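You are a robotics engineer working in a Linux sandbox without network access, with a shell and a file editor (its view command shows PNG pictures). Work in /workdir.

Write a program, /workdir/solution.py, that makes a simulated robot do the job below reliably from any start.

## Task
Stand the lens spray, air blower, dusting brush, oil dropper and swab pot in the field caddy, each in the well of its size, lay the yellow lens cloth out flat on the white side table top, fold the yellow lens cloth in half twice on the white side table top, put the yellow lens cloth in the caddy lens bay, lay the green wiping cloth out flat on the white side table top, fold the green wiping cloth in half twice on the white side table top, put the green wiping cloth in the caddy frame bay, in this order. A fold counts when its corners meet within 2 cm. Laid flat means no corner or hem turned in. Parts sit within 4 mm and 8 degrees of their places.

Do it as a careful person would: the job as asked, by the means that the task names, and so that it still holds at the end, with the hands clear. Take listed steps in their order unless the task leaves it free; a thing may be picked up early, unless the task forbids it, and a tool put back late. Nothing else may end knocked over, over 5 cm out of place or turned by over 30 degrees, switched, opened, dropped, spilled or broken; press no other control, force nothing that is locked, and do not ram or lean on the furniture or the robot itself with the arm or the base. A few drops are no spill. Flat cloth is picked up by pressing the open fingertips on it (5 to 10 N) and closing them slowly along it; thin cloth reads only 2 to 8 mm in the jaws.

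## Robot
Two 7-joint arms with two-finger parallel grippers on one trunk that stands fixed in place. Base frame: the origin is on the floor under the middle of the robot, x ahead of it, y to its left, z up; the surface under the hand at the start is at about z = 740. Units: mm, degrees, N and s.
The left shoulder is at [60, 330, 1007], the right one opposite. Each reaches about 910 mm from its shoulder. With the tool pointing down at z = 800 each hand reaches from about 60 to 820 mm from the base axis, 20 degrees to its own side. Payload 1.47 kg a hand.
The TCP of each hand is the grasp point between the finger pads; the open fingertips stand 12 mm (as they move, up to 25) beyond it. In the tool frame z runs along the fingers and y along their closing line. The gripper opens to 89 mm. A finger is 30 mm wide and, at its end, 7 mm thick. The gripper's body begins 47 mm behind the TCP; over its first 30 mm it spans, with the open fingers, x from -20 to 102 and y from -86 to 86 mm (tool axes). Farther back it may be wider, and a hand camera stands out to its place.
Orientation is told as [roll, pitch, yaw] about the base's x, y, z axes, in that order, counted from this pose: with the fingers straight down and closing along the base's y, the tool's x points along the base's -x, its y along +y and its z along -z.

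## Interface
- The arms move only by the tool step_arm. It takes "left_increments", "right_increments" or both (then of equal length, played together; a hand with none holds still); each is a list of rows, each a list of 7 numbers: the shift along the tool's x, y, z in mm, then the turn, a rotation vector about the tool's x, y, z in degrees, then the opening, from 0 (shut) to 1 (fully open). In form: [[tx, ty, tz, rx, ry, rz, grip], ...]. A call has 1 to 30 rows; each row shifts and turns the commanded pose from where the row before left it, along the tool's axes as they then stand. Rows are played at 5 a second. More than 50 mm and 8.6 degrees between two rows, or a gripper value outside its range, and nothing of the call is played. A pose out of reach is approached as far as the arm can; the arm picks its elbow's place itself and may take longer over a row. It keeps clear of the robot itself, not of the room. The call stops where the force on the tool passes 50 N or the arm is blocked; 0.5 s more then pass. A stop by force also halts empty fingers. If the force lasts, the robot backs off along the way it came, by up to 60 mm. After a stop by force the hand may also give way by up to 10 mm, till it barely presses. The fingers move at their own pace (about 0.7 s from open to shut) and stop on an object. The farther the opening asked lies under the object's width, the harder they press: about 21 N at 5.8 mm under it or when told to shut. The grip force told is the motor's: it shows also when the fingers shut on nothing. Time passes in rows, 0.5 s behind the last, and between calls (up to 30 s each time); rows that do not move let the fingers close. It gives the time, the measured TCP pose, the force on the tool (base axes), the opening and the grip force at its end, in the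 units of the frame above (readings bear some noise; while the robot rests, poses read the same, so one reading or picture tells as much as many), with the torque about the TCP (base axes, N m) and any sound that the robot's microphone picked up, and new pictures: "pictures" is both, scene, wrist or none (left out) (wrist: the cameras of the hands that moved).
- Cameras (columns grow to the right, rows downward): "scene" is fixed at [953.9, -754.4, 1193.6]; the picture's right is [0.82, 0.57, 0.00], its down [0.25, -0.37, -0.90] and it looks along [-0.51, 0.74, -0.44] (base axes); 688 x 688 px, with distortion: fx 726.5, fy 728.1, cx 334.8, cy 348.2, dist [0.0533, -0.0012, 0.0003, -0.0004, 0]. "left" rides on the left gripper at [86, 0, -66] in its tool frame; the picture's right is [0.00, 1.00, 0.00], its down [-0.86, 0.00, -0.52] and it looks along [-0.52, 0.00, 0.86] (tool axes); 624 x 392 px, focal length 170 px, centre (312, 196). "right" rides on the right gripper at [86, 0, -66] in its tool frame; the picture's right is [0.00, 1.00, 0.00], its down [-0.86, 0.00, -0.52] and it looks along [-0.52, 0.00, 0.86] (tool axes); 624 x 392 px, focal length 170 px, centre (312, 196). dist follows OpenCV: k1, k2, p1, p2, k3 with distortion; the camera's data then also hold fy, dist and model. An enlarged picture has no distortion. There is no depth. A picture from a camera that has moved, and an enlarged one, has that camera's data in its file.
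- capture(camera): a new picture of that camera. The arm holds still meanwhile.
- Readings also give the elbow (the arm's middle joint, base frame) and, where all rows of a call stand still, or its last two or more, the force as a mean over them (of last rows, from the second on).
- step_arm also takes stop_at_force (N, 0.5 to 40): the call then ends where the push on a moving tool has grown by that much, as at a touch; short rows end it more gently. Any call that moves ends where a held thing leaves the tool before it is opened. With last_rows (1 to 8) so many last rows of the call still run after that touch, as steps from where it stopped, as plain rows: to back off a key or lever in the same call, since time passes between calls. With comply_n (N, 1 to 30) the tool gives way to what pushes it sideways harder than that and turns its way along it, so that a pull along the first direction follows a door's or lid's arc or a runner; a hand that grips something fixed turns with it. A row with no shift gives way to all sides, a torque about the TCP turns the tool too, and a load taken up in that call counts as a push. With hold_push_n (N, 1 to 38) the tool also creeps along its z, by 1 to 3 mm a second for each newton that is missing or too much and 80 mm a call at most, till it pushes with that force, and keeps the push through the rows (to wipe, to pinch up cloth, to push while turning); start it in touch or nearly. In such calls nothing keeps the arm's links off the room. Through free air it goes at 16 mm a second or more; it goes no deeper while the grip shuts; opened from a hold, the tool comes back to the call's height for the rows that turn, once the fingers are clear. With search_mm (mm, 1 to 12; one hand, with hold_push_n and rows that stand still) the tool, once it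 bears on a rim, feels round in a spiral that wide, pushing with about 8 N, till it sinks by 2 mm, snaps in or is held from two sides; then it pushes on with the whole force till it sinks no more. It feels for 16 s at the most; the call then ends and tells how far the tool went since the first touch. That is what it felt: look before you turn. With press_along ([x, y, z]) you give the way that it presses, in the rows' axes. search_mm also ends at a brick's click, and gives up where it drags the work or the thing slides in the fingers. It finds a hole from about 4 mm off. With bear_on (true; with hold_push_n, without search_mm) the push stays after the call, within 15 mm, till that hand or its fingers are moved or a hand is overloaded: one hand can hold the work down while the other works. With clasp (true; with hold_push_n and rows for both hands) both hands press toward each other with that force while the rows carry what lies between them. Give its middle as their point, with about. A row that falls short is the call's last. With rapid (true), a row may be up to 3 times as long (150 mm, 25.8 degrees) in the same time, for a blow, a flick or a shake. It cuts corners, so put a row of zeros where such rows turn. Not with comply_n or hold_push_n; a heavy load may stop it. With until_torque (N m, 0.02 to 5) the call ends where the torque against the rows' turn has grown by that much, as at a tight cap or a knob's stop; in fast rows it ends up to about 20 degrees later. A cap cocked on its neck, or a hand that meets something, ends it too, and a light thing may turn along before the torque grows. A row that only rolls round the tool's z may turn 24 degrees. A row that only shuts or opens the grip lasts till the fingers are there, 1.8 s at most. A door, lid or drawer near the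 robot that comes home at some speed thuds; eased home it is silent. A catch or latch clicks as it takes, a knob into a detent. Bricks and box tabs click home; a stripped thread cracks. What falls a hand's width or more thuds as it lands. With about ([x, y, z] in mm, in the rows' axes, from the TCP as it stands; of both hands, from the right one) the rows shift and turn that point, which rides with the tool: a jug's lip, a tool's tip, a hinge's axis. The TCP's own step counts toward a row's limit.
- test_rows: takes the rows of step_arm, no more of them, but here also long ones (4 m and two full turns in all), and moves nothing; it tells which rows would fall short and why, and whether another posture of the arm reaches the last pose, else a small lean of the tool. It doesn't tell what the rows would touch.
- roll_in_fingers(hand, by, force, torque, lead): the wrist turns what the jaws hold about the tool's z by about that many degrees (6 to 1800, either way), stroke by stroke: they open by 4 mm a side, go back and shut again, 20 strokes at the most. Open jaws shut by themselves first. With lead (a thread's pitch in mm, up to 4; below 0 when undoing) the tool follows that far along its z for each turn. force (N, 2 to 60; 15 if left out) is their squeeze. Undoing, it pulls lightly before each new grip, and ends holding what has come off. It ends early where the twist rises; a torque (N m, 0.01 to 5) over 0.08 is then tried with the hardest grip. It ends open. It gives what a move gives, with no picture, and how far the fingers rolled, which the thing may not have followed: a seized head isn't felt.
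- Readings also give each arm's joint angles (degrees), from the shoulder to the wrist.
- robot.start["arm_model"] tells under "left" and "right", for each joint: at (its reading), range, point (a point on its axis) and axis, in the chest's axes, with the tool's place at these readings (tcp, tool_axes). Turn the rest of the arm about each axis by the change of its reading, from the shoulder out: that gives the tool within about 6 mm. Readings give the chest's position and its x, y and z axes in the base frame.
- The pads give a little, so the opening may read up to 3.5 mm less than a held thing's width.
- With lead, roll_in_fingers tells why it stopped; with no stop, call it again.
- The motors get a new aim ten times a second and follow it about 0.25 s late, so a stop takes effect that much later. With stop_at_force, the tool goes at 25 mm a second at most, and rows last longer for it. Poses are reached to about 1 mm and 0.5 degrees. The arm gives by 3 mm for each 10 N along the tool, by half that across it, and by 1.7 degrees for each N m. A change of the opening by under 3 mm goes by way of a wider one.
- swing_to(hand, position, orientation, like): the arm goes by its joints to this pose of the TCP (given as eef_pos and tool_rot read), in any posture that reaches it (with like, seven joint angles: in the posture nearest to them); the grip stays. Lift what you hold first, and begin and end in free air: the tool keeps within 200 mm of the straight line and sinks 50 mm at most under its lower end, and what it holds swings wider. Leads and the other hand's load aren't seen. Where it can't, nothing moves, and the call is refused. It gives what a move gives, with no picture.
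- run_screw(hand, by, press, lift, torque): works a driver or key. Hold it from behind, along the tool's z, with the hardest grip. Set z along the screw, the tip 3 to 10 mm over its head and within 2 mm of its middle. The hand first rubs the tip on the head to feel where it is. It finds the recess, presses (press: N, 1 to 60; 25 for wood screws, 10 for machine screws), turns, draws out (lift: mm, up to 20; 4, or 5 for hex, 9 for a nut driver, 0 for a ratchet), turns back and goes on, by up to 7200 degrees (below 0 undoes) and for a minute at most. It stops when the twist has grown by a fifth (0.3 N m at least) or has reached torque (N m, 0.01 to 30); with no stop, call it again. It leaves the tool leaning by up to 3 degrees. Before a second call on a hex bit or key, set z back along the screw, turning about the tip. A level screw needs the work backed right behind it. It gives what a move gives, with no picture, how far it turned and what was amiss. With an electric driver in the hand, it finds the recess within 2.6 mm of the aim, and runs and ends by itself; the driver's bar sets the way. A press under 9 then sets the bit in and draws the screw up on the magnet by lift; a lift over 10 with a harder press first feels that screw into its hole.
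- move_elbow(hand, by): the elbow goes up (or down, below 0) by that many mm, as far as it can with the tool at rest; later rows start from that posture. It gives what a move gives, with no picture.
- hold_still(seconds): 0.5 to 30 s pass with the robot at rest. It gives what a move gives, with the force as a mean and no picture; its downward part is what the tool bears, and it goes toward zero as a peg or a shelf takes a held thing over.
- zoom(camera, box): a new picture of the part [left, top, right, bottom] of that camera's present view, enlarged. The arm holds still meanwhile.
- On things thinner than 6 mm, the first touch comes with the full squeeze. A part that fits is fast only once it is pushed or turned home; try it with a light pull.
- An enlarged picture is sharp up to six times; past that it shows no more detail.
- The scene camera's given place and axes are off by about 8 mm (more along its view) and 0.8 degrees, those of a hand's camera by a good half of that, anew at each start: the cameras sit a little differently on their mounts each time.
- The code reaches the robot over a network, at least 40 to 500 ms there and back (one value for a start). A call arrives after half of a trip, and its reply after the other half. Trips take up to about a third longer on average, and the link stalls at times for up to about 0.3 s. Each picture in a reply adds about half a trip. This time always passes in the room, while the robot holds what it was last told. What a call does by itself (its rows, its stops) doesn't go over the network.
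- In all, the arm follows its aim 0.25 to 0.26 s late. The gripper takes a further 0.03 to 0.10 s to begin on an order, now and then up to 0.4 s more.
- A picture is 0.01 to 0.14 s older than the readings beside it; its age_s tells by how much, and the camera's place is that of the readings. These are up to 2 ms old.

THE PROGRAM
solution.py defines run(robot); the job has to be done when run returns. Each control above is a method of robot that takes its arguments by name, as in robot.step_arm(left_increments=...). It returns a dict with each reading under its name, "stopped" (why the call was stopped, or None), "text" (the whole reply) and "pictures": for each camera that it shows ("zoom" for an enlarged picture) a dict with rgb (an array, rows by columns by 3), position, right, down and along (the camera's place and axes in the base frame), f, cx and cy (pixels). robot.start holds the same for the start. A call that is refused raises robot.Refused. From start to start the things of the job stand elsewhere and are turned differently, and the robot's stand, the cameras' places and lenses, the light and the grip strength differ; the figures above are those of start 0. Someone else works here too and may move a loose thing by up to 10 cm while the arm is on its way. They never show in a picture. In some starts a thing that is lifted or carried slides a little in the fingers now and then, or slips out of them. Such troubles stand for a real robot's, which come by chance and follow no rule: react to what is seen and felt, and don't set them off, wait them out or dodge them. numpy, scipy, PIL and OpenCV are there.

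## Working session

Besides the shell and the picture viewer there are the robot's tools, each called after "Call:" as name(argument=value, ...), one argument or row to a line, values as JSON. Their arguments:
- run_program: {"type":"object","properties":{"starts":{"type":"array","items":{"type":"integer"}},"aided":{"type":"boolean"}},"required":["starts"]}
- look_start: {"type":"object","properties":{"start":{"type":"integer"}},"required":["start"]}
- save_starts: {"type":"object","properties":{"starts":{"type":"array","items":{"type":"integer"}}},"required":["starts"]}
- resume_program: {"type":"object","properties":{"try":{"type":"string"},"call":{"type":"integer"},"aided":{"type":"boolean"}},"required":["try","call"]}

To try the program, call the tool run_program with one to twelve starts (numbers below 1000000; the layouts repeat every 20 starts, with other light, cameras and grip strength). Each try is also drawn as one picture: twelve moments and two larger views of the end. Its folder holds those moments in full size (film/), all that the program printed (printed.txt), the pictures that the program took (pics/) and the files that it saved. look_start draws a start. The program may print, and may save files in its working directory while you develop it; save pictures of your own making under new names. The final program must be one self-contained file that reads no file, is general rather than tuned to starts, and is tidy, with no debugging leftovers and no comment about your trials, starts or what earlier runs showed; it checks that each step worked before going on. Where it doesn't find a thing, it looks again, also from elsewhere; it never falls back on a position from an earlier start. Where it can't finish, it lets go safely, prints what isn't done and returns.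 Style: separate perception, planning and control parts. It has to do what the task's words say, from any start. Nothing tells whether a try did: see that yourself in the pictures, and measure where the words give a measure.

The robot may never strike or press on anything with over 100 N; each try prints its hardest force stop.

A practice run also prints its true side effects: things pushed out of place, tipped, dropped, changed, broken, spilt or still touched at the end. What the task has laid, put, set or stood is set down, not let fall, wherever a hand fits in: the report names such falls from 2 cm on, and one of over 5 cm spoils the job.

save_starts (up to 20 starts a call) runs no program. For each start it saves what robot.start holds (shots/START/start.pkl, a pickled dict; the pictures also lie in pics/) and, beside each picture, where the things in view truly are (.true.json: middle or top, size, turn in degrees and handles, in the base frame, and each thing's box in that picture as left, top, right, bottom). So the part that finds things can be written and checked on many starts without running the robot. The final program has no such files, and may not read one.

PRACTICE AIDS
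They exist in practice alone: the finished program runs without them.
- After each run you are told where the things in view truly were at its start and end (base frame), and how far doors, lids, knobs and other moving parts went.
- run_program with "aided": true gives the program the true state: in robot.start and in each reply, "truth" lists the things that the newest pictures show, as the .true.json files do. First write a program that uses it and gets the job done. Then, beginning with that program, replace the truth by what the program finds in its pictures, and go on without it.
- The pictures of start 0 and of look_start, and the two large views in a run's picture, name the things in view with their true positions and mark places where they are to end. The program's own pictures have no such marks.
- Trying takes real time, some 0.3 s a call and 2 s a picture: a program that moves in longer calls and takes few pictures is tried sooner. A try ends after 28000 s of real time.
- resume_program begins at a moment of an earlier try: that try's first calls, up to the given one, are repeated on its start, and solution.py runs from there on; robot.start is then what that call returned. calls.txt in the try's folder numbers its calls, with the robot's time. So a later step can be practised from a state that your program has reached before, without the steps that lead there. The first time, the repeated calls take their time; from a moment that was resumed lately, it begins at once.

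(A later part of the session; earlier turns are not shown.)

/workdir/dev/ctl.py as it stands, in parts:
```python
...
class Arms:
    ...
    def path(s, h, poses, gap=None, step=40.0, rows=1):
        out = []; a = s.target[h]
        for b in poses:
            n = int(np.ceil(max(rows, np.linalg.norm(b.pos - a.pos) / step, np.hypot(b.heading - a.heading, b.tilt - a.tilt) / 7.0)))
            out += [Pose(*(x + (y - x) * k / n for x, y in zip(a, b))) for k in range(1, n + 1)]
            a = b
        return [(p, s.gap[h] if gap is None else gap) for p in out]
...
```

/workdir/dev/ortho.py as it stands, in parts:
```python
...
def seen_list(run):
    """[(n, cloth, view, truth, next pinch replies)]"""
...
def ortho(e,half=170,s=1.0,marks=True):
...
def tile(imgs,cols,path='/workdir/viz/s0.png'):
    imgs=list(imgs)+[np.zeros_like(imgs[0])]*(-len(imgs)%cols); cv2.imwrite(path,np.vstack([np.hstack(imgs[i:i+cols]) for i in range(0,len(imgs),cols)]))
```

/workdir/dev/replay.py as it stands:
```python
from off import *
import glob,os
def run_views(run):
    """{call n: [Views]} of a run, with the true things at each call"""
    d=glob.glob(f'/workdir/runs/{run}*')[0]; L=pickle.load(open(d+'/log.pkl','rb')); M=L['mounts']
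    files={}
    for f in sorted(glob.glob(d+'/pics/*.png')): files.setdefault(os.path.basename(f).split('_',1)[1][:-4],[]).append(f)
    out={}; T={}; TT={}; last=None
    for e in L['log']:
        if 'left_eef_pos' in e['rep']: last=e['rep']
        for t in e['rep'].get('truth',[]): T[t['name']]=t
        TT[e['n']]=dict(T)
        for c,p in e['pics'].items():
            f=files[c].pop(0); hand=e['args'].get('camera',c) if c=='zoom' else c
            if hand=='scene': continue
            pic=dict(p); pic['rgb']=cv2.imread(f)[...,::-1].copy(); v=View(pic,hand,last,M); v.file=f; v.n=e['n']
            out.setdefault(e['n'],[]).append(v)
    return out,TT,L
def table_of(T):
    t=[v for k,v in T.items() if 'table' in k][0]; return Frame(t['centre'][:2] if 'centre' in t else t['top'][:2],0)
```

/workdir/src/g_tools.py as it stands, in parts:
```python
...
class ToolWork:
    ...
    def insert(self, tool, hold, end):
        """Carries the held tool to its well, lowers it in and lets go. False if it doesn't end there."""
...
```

View /workdir/viz/s0.png

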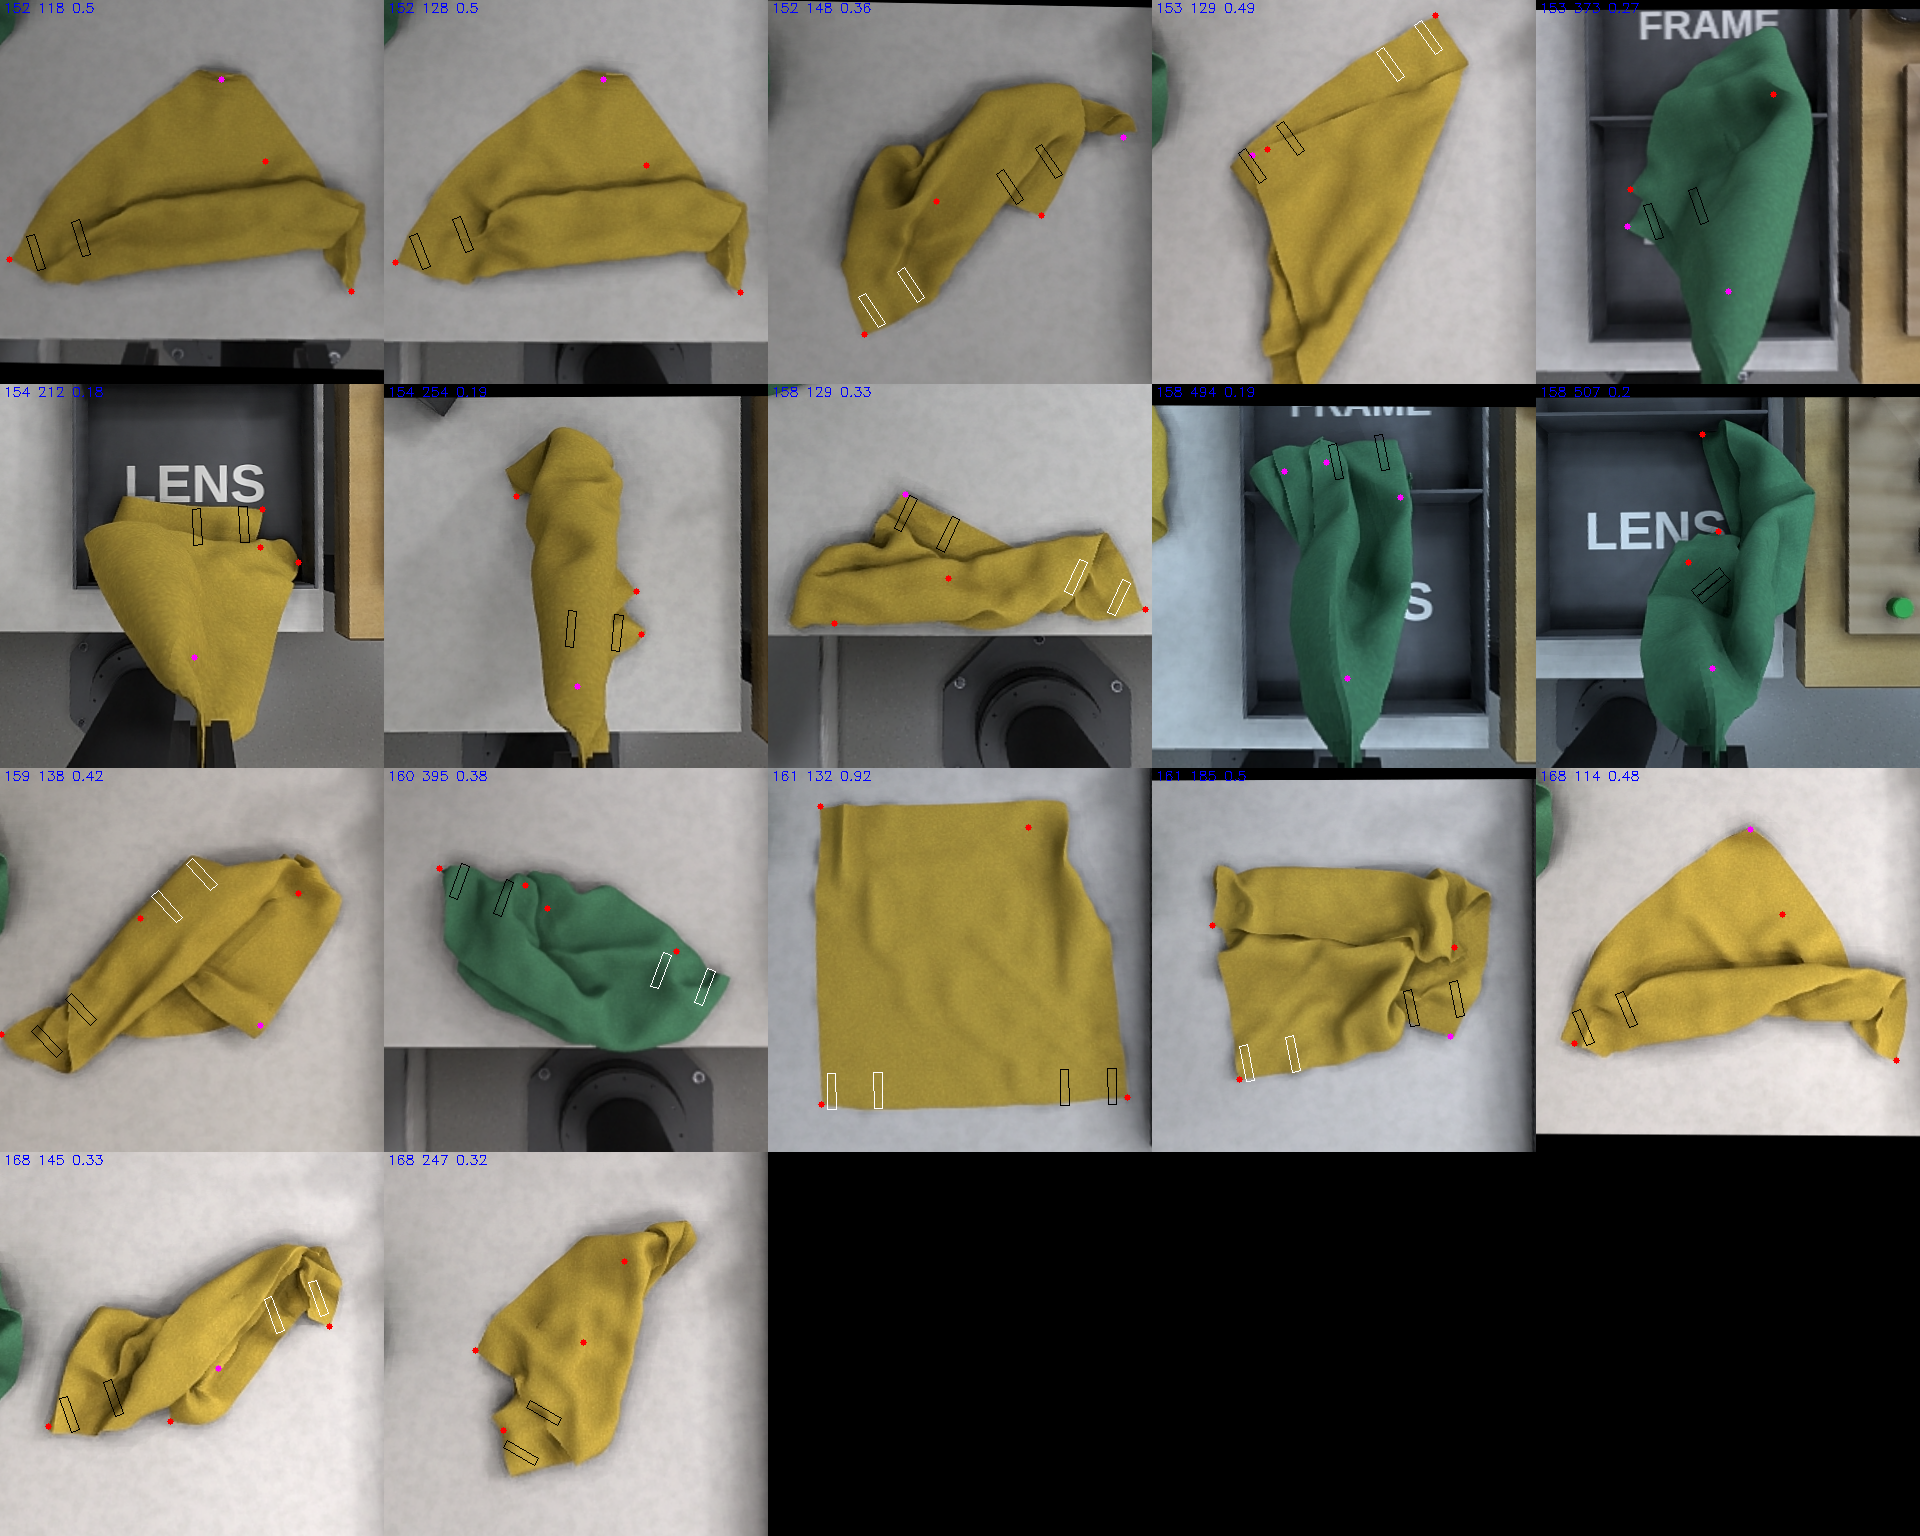

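```bash
cd /workdir; cat > /tmp/v4.py <<'E'
import sys; sys.path.insert(0,'/workdir/dev')
from ortho import *
imgs=[]
for r in sys.argv[1:]:
  for d in sorted(glob.glob(f'/workdir/runs/{r}*')):
    S=seen_list(os.path.basename(d)); N=[int(l[1:].split()[0]) for l in open(d+'/printed.txt') if 'STEP put' in l]
    for n in N:
        i=max(i for i,e in enumerate(S) if e['n']<=n)
        imgs+=[ortho(x,h,125/h) for x,h in zip([S[i-4],S[i-3],S[i-2],S[i]],(150,140,90,100))]
imgs=[cv2.resize(x,(250,250)) for x in imgs]
tile(imgs[:40],8); tile(imgs[40:],8,'/workdir/viz/s1.png') if imgs[40:] else 0
E
python3 /tmp/v4.py 080
```

```text
(no output)
```

View /workdir/viz/s0.png

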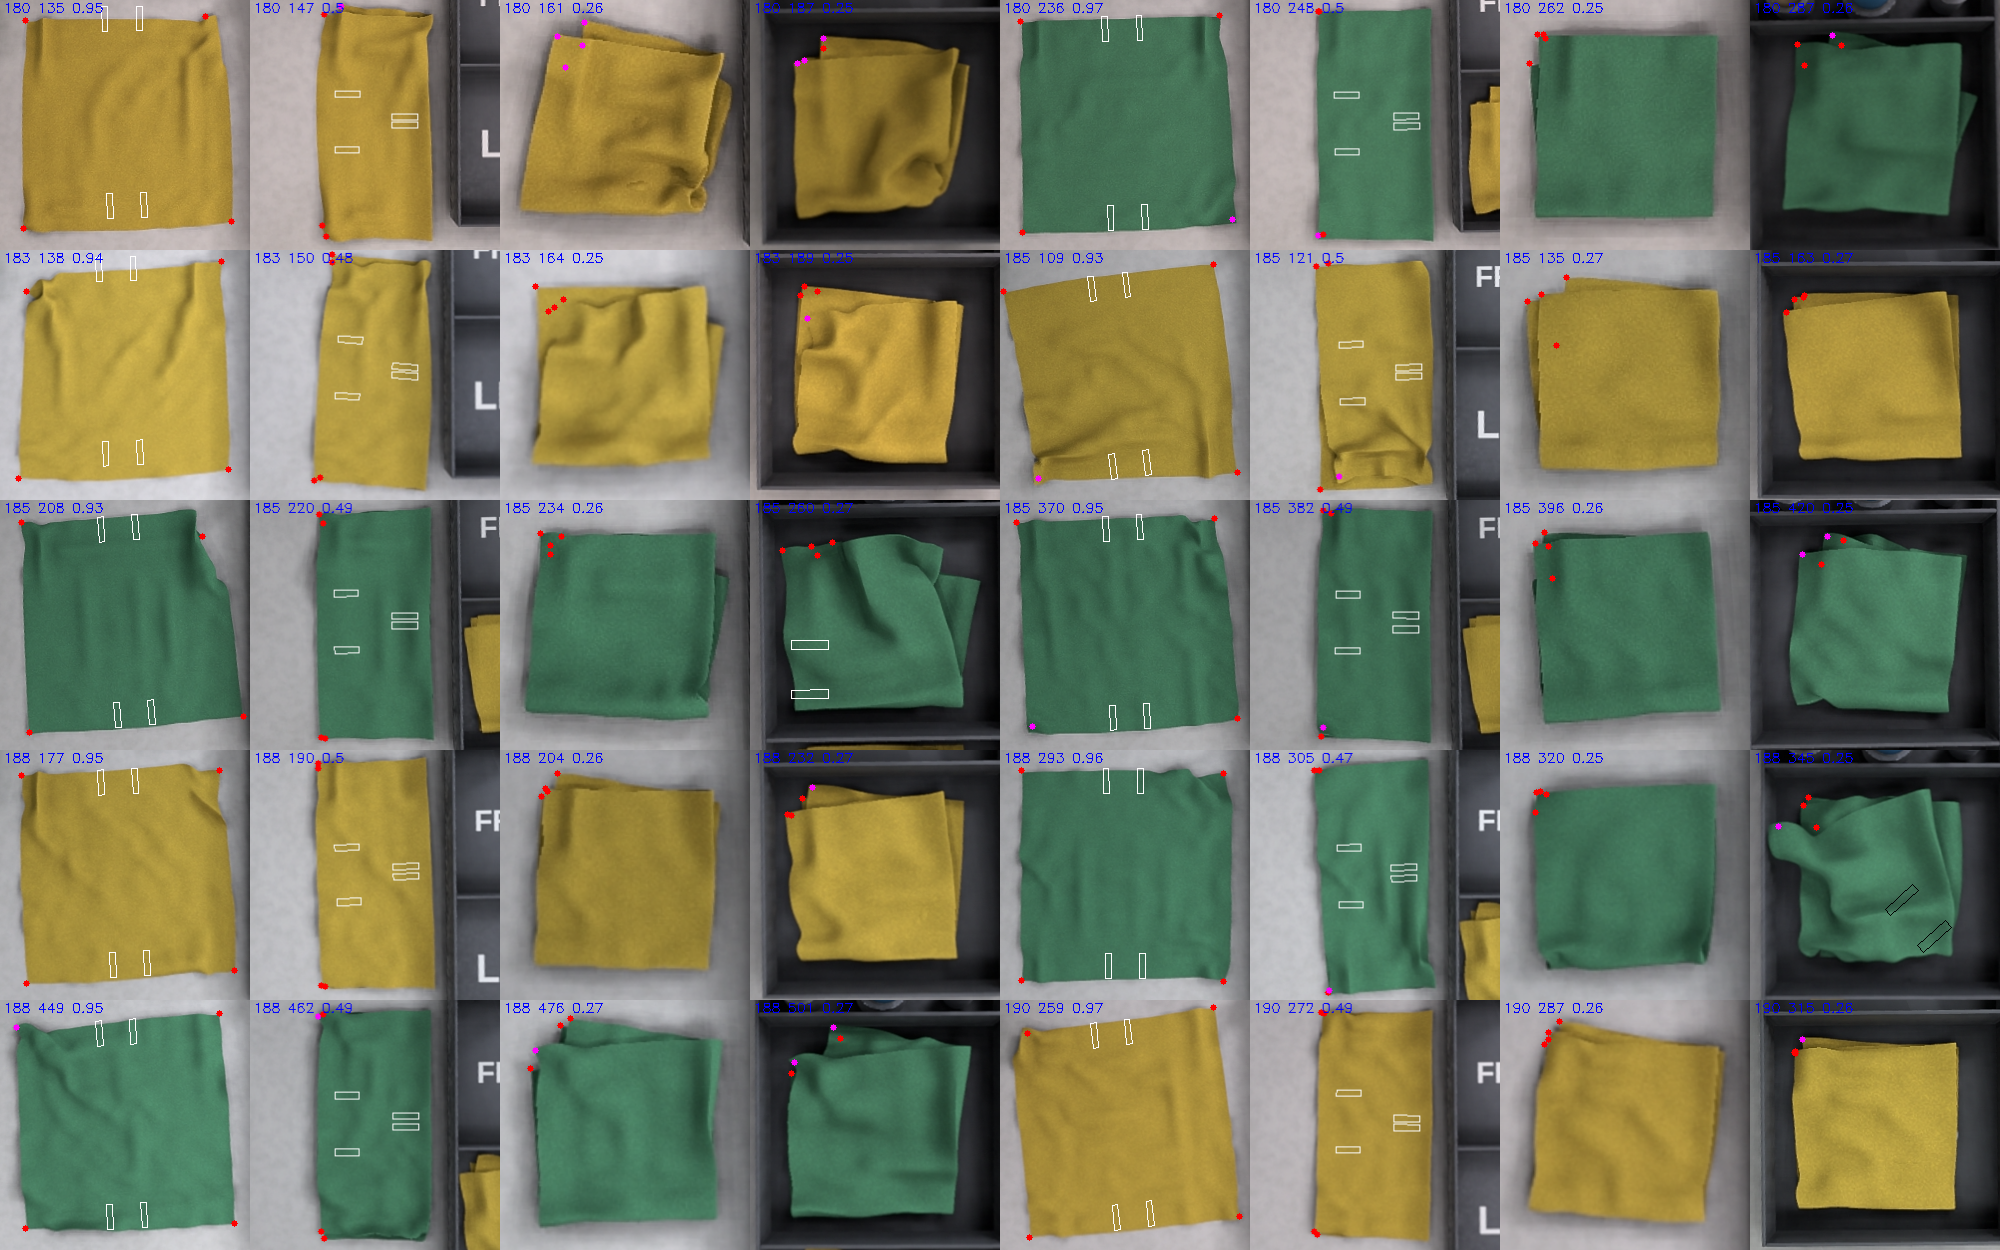

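View /workdir/viz/s1.png

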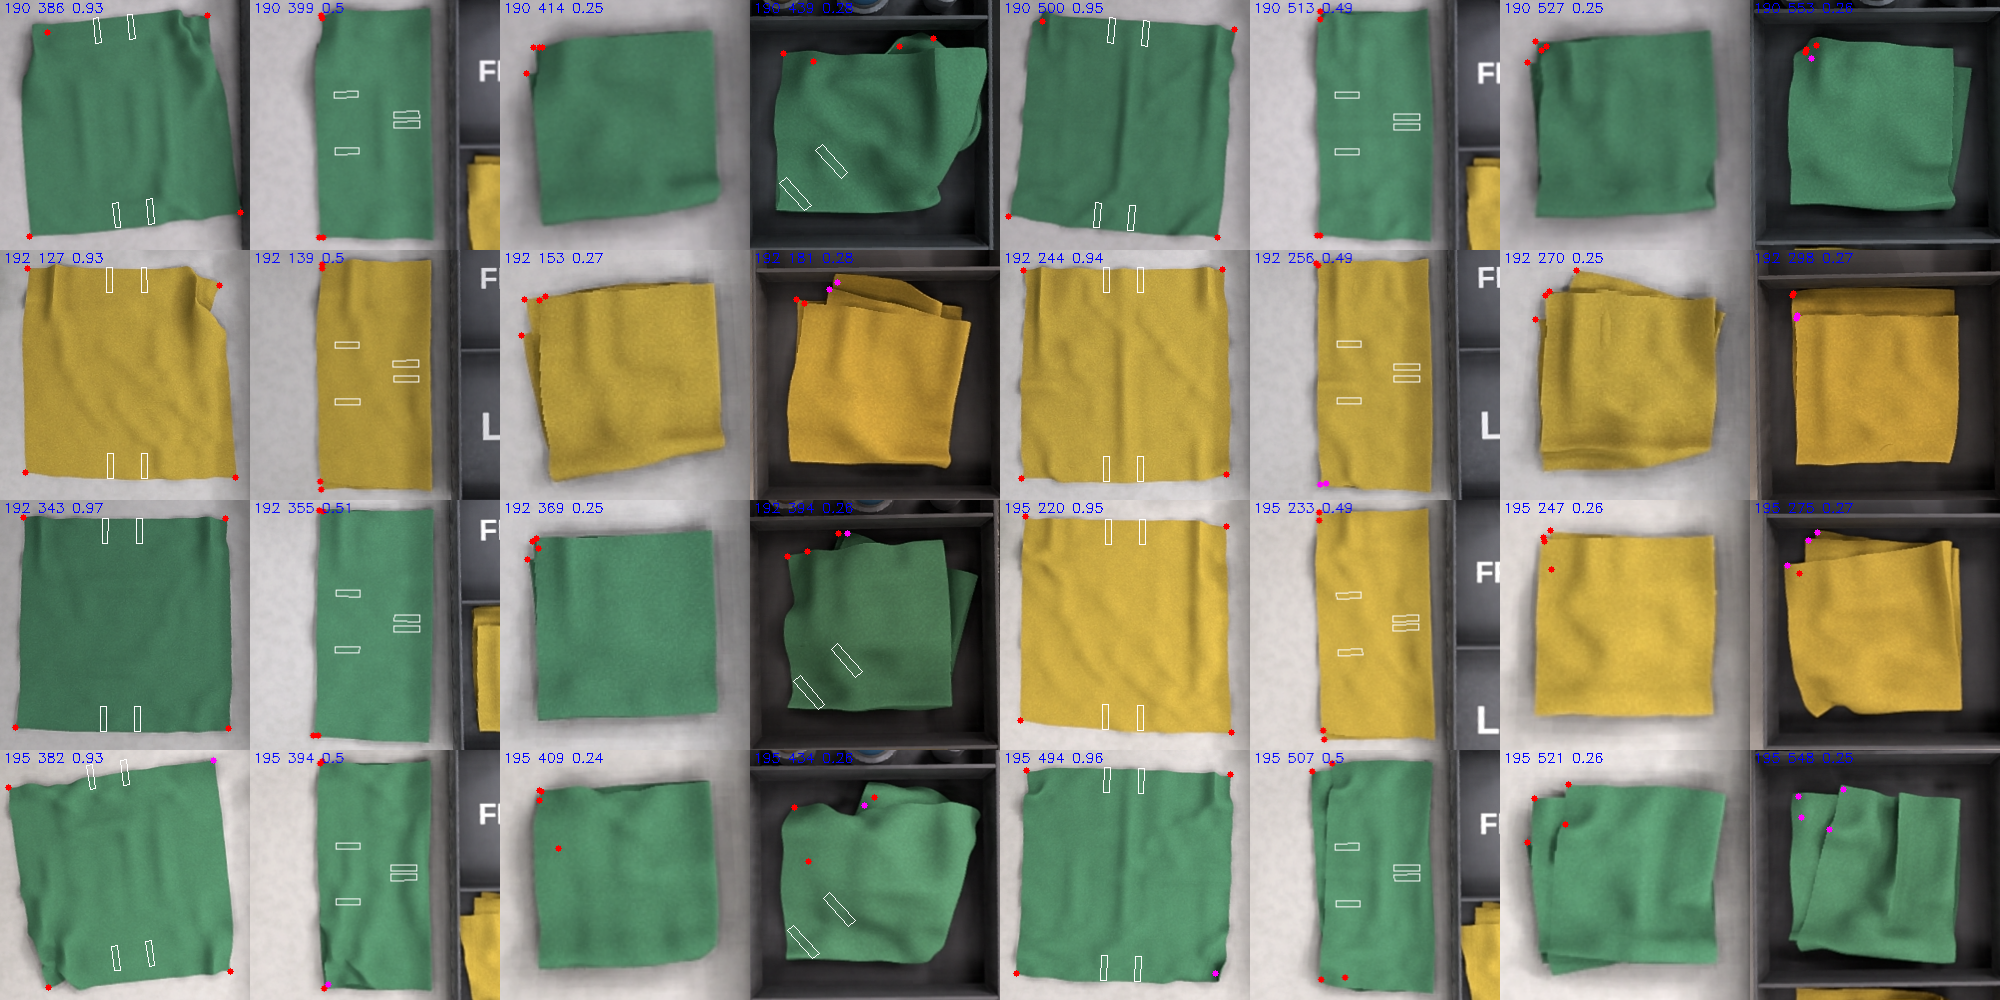

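```bash
cd /workdir; wc -l src/*.py; cat src/h_cloths.py
```

```text
   166 src/a_common.py
   193 src/b_view.py
   273 src/c_things.py
   133 src/d_cloth.py
   359 src/e_plan.py
   214 src/e_plan2.py
   181 src/f_arms.py
   342 src/g_tools.py
   267 src/h_cloths.py
    31 src/i_job.py
  2159 total


# ======================================================================================
# Control: laying out, folding and stowing the cloths
# ======================================================================================

FOLDING_TRIES, LAYING_TRIES = 4, 12


class ClothWork:
    """Every move hangs a cloth from the fingers and lays it down along a slope, so that it trails flat."""

    def __init__(self, arms, lookout):
        self.arms, self.lookout, self.scene = arms, lookout, lookout.scene
        self.random = np.random.default_rng(0)
        self.place, self.missed = None, []

    def stow(self, cloth):
        """Lays a cloth flat, folds it twice and puts it in its bay; begins anew where a step miscarries."""
        self.place = self.scene.heaps.pop(cloth).frame.origin
        outline = self.look(cloth)
        for _ in range(FOLDING_TRIES):
            outline = self.lay_flat(cloth, outline)
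            for step, worked in ((self.halve, Outline.is_halved), (self.quarter, Outline.is_quartered),
                                 (self.even_corners, Outline.is_quartered),
                                 (self.put_in_bay, lambda seen: self.in_bay(cloth, seen))):
                outline, done = self.attempt(cloth, step, outline)
                done = done and worked(outline)
                note('STEP', step.__name__, done, done)
                if not done:
                    break
            else:
                return
        raise Trouble(f"the {cloth.name} did not keep its folds")

    def look(self, cloth):
        outline = self.lookout.cloth_outline(cloth, self.place)
        self.place = outline.middle
        note('SEEN', cloth.colour, outline.area, outline.size, outline.corner_gaps(), true_state(cloth), spreads(cloth))
        return outline

    def attempt(self, cloth, step, outline):
        """Does a step, again if its pinch came up empty. Gives the new outline and whether it was done."""
        for _ in range(3):
            try:
                done = step(cloth, outline)
            except Blocked:
                return self.look(cloth), False
            outline = self.look(cloth)
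            if done:
                break
        return outline, done

    def lay_flat(self, cloth, outline):
        """Hangs the cloth out by two corners, or draws it out by one to bare some, until it lies flat."""
        memory, vain = Memory([], []), 2 * (outline.area < 0.4 * CLOTH_SIDE ** 2)
        for count in range(LAYING_TRIES):

            def luck():
                return self.random.uniform(0.0, np.clip(0.3 * (count - 5), 0.01, 1.0))

            pair = vain < 2 and plan_pair(outline, self.scene, memory, luck)
            pinches = pair or plan_single(outline, self.scene, memory, luck)
            if pinches is None:
                raise Trouble(f"the {cloth.name} lies out of reach")
            if self.pinch(pinches, twice=True):
                with contextlib.suppress(Blocked):
                    memory = Memory((self.hang_out if pair else self.draw_out)(outline, pinches), [])
            else:
                memory.missed.extend(pinches[hand].pose.pos[:2] for hand in self.missed)
            before, outline = outline, self.look(cloth)
            if outline.is_flat():
                return outline
            vain = vain + 1 if pair and outline.area < min(0.6 * CLOTH_SIDE ** 2, 1.12 * before.area) else 0
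        raise Trouble(f"the {cloth.name} could not be laid flat")

    def empty(self, hands, least=0.85):
        return [hand for hand in hands if self.arms.opening(hand) < least]

    def held(self, hands):
        return {hand: self.arms.pose[hand] for hand in hands}

    def move(self, *keys, **options):
        """Takes the hands through these sets of poses, and on to the last if the cloth slips on the way.
        If they meet something, they lay the cloth down in the lane instead."""
        routes = {hand: [key[hand] for key in keys] for hand in keys[0]}
        for _ in range(3):
            stopped = self.arms.follow(routes, eased=True, **options)
            if not stopped:
                return
            if "left the tool" not in stopped:
                break
            routes = {hand: route[-1:] for hand, route in routes.items()}
        poses, self.place = self.held(routes), lane_place(self.scene, 150, 460)
        keys = [moved(poses, place, z) for place, z in ((middle_of(poses), 960), (self.place, 960), (self.place, 785))]
        self.arms.follow({hand: [key[hand] for key in keys] for hand in poses}, eased=True)
        self.release(poses, CORNER_GAP)
        raise Blocked

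    def press_on(self, pinches, push):
        """Sets the open fingertips down. False if the hands don't get there."""
        arms, gap = self.arms, next(iter(pinches.values())).gap
        if len(pinches) == 1:
            self.lookout.free_hand(*pinches)
        arms.follow({hand: [arms.lifted(hand, 900), within_reach(hand, raised(pinch.pose, 900))]
                     for hand, pinch in pinches.items()}, gap=gap)
        arms.follow({hand: [raised(pinch.pose, 810), raised(pinch.pose, pinch.pose.pos[2] + 18), pinch.pose]
                     for hand, pinch in pinches.items()}, rest=1)
        if not all(arms.reached(hand, pinch.pose) for hand, pinch in pinches.items()):
            note('  not reached', [arms.position(hand) - pinch.pose.pos for hand, pinch in pinches.items()])
            return False
        arms.set_gaps(pinches, gap, 3, hold_push_n=push)
        return True

    def gather(self, pinches, push):
        """Shuts the fingers slowly while they press on the cloth."""
        arms = self.arms
        for _ in range(3):
            wide = max(map(arms.opening, pinches))
            gaps = [*np.linspace(wide, 8, int(wide / 5) + 1)[1:], 0.0, 0.0, 0.0, 0.0]
            arms.play({hand: [(shifted_by(arms.pose[hand], pinch.anchor * (wide - max(each, 2)) / 2), each)
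                              for each in gaps] for hand, pinch in pinches.items()}, hold_push_n=push)
            if not arms.reply["stopped"] or max(map(arms.opening, pinches)) < 6.0:
                return
            note('  late', [arms.opening(hand) for hand in pinches])

    def pinch(self, pinches, push=7.0, in_turn=False, twice=False):
        """Gathers cloth between the fingers. False, and up again, unless each hand has got some."""
        arms, gap, self.missed = self.arms, next(iter(pinches.values())).gap, list(pinches)
        if not self.press_on(pinches, push):
            return False
        if in_turn:
            self.gather({"right": pinches["right"]}, push)
            arms.set_gaps(["left"], gap, 3, hold_push_n=push)
        self.gather({"left": pinches["left"]} if in_turn else pinches, push)
        note('  pinched', [(arms.opening(hand), arms.position(hand)) for hand in pinches])
        for hand in self.empty(pinches, 1.5) if twice else []:
            wider = wider_pinch(hand, pinches[hand], self.scene)
            if wider is not None:
                arms.go(hand, raised(arms.pose[hand], wider.pose.pos[2] + 22), gap=wider.gap, step=8)
                arms.go(hand, raised(wider.pose, wider.pose.pos[2] + 22), wider.pose, rest=1)
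                arms.set_gaps([hand], wider.gap, 3, hold_push_n=10.0)
                self.gather({hand: wider}, 10.0)
                note('  again', hand, arms.opening(hand))
        self.missed = self.empty(pinches)
        if not self.missed:
            return True
        note('  not pinched')
        self.release(pinches, gap)
        return False

    def release(self, hands, gap, spread=0.0):
        """Opens the fingers and lifts them. With spread 1, only the outer fingers of two hands move."""
        arms, poses = self.arms, self.held(hands)
        middle = middle_of(poses)
        note('  release', [(arms.opening(hand), arms.position(hand)) for hand in hands])
        arms.play({hand: [(shifted_by(pose, spread * unit(pose.pos[:2] - middle) * each / 2), each)
                          for each in (gap / 3, gap * 2 / 3, gap, gap)] for hand, pose in poses.items()})
        arms.follow({hand: [raised(arms.pose[hand], arms.pose[hand].pos[2] + 50)] for hand in hands}, step=25)

    def pat(self, hand, pose):
        """Presses down, with the nearly shut fingers, what they have just gathered."""
        self.arms.go(hand, raised(pose, 835), raised(pose, 835), raised(pose, 795), gap=12.0, step=14)
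        self.arms.go(hand, raised(pose, 762), stop_at_force=4.0)
        self.arms.go(hand, raised(pose, 830))

    def draw_out(self, outline, pinches):
        """Lifts a heap by one tip and lays it, tip first, across the lane. Gives where that ends up."""
        (hand, pinch), near = next(iter(pinches.items())), lane_place(self.scene, 30, 310)
        start, end = near + (((10, 200), (260, -80)) if hand == "left" else ((20, -100), (270, 60)))
        while reach_margin(hand, pose_at(end, 820, bearing(end - SHOULDER[hand][:2]))) < 25:
            start, end = start - (10, 0), end - (10, 0)
        poses = self.held(pinches)
        heading = pinch.pose.heading + bearing(start - end) - bearing(pinch.anchor)
        turn = easy_heading(hand, (start + end) / 2, heading) - poses[hand].heading
        self.move(carried(poses, (poses[hand].pos[:2] + outline.middle) / 2, max(900, poses[hand].pos[2])),
                  carried(poses, (outline.middle + start) / 2, 1060, turn / 2),
                  carried(poses, start, 1130, turn), rest=1)
        self.move(carried(poses, start + 0.1 * (end - start), 1090, turn),
                  carried(poses, end + 0.1 * (start - end), 790, turn), carried(poses, end, LAID_Z, turn))
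        self.release(pinches, CORNER_GAP)
        self.place = (start + end) / 2
        return [end]

    def hang_out(self, outline, pinches):
        """Lifts a cloth by two tips, draws the hem between them taut and lays it along the lane.
        Gives where they end up."""
        arms, poses = self.arms, self.held(HANDS)
        left, right = (poses[hand].pos[:2] for hand in HANDS)
        middle, turn = (left + right) / 2, wrap(90 - bearing(left - right))
        away = trails_toward_robot(outline, left, right)
        run = edge_run(self.scene, 235, 300) if away else homeward_run(self.scene)
        start = lane_place(self.scene, 60, 340) if away else run[0][0]
        self.move(carried(poses, (middle + outline.middle) / 2, 880, 0.2 * turn, tilted=1.0),
                  carried(poses, middle + 0.7 * (start - middle), 1020, 0.7 * turn, tilted=0.6),
                  carried(poses, start, 1040, turn), rest=2)
        taut = carried(poses, start, 1040, turn, max(230, length(left - right)))
        arms.follow({hand: [pose] for hand, pose in taut.items()}, step=3, stop_at_force=2.0)
        span = length((arms.position("left") - arms.position("right"))[:2]) - 6
        note('  span', length(left - right), span, turn, 'away' if away else 'home', [arms.opening(hand) for hand in HANDS])
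        holding = [hand for hand in HANDS if hand not in self.empty(HANDS)]
        if len(holding) == 1:
            self.lookout.free_hand(*holding)
            return self.draw_out(outline, {hand: pinches[hand] for hand in holding})
        self.move(*(carried(poses, place + (0, max(span / 2 - 90, 0)), z, turn, span) for place, z in run))
        held = [arms.position(hand)[:2] for hand in HANDS]
        self.release(HANDS, CORNER_GAP, spread=1.0)
        self.place = run[-1][0] + 110 * unit(start - run[-1][0])
        return held

    def halve(self, cloth, outline):
        """Lifts the cloth by its middle line, so that its halves hang together, and lays it down."""
        if not self.pinch(plan_halving(outline)):
            return False
        poses, run = self.held(HANDS), short_run(lane_place(self.scene, 148, 450) - (0, 140), -90)
        turn = -poses["right"].heading
        self.move(*(carried(poses, place, z, share * turn, tilted=1.0) for place, z, share in
                    ((middle_of(poses), 850, 0), (middle_of(poses), 905, 0.5), (*run[0], 1))), step=30, rest=2)
        note('  hangs', hang_state(self.arms))
        self.move(*(carried(poses, place, z, turn, tilted=1.0) for place, z in run[1:]), step=30)
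        self.release(HANDS, 20.0)
        self.place = run[-1][0] + (0, 60)
        return True

    def lay_homeward(self, run, lift, gap):
        """Lifts a cloth that is held side by side, and lays it toward the robot along the run."""
        poses = self.held(HANDS)
        turn = self.scene.caddy.angle + 90 - poses["left"].heading
        keys = [moved(poses, middle_of(poses) + (ahead, 0), z, share * turn) for ahead, z, share in lift]
        keys = [leant_forward(key) for key in keys + [moved(poses, place, z, turn) for place, z in run]]
        self.move(*keys[:len(lift) + 1], step=32, rest=2)
        note('  hangs', hang_state(self.arms))
        self.move(*keys[len(lift) + 1:], step=30)
        self.release(HANDS, gap)
        self.place = run[-1][0] + (60, 0)

    def quarter(self, cloth, outline):
        """Folds the halved cloth in the same way across."""
        if not self.pinch(plan_quartering(outline), push=10.0, in_turn=True):
            return False
        run = short_run(lane_place(self.scene, 70, 400) - (0, 70), 180, 2.0)
        self.lay_homeward(run, ((0, 850, 0), (0, 905, 0.5)), 20.0)
        return True

    def even_corners(self, cloth, outline):
        """Nudges the quartered cloth's loose corners together from both sides."""
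        pinches = plan_evening(outline)
        if not self.press_on(pinches, 3.0):
            return False
        self.arms.set_gaps(pinches, 24.0, 10, hold_push_n=3.0)
        self.release(pinches, 80.0)
        note('  unpatted', true_now(self.arms, cloth))
        self.pat("left", pinches["left"].pose)
        return True

    def put_in_bay(self, cloth, outline, push=6.0, **k):
        """Lifts the quartered cloth by its last fold and lays it in its bay."""
        if not self.pinch(plan_lifting(outline, **k), push=push):
            return False
        self.lay_homeward(bay_run(self.scene, cloth), ((10, 810, 0), (60, 890, 0.3), (70, 935, 0.6)), 16.0)
        return True

    def in_bay(self, cloth, outline):
        if not self.lookout.check_caddy("right"):
            self.lookout.find_caddy()
        inside = abs(self.scene.caddy.to_local(outline.rim) - cloth.bay) < BAY_SIZE / 2 + 10
        return bool(inside.all()) and outline.is_quartered()
```

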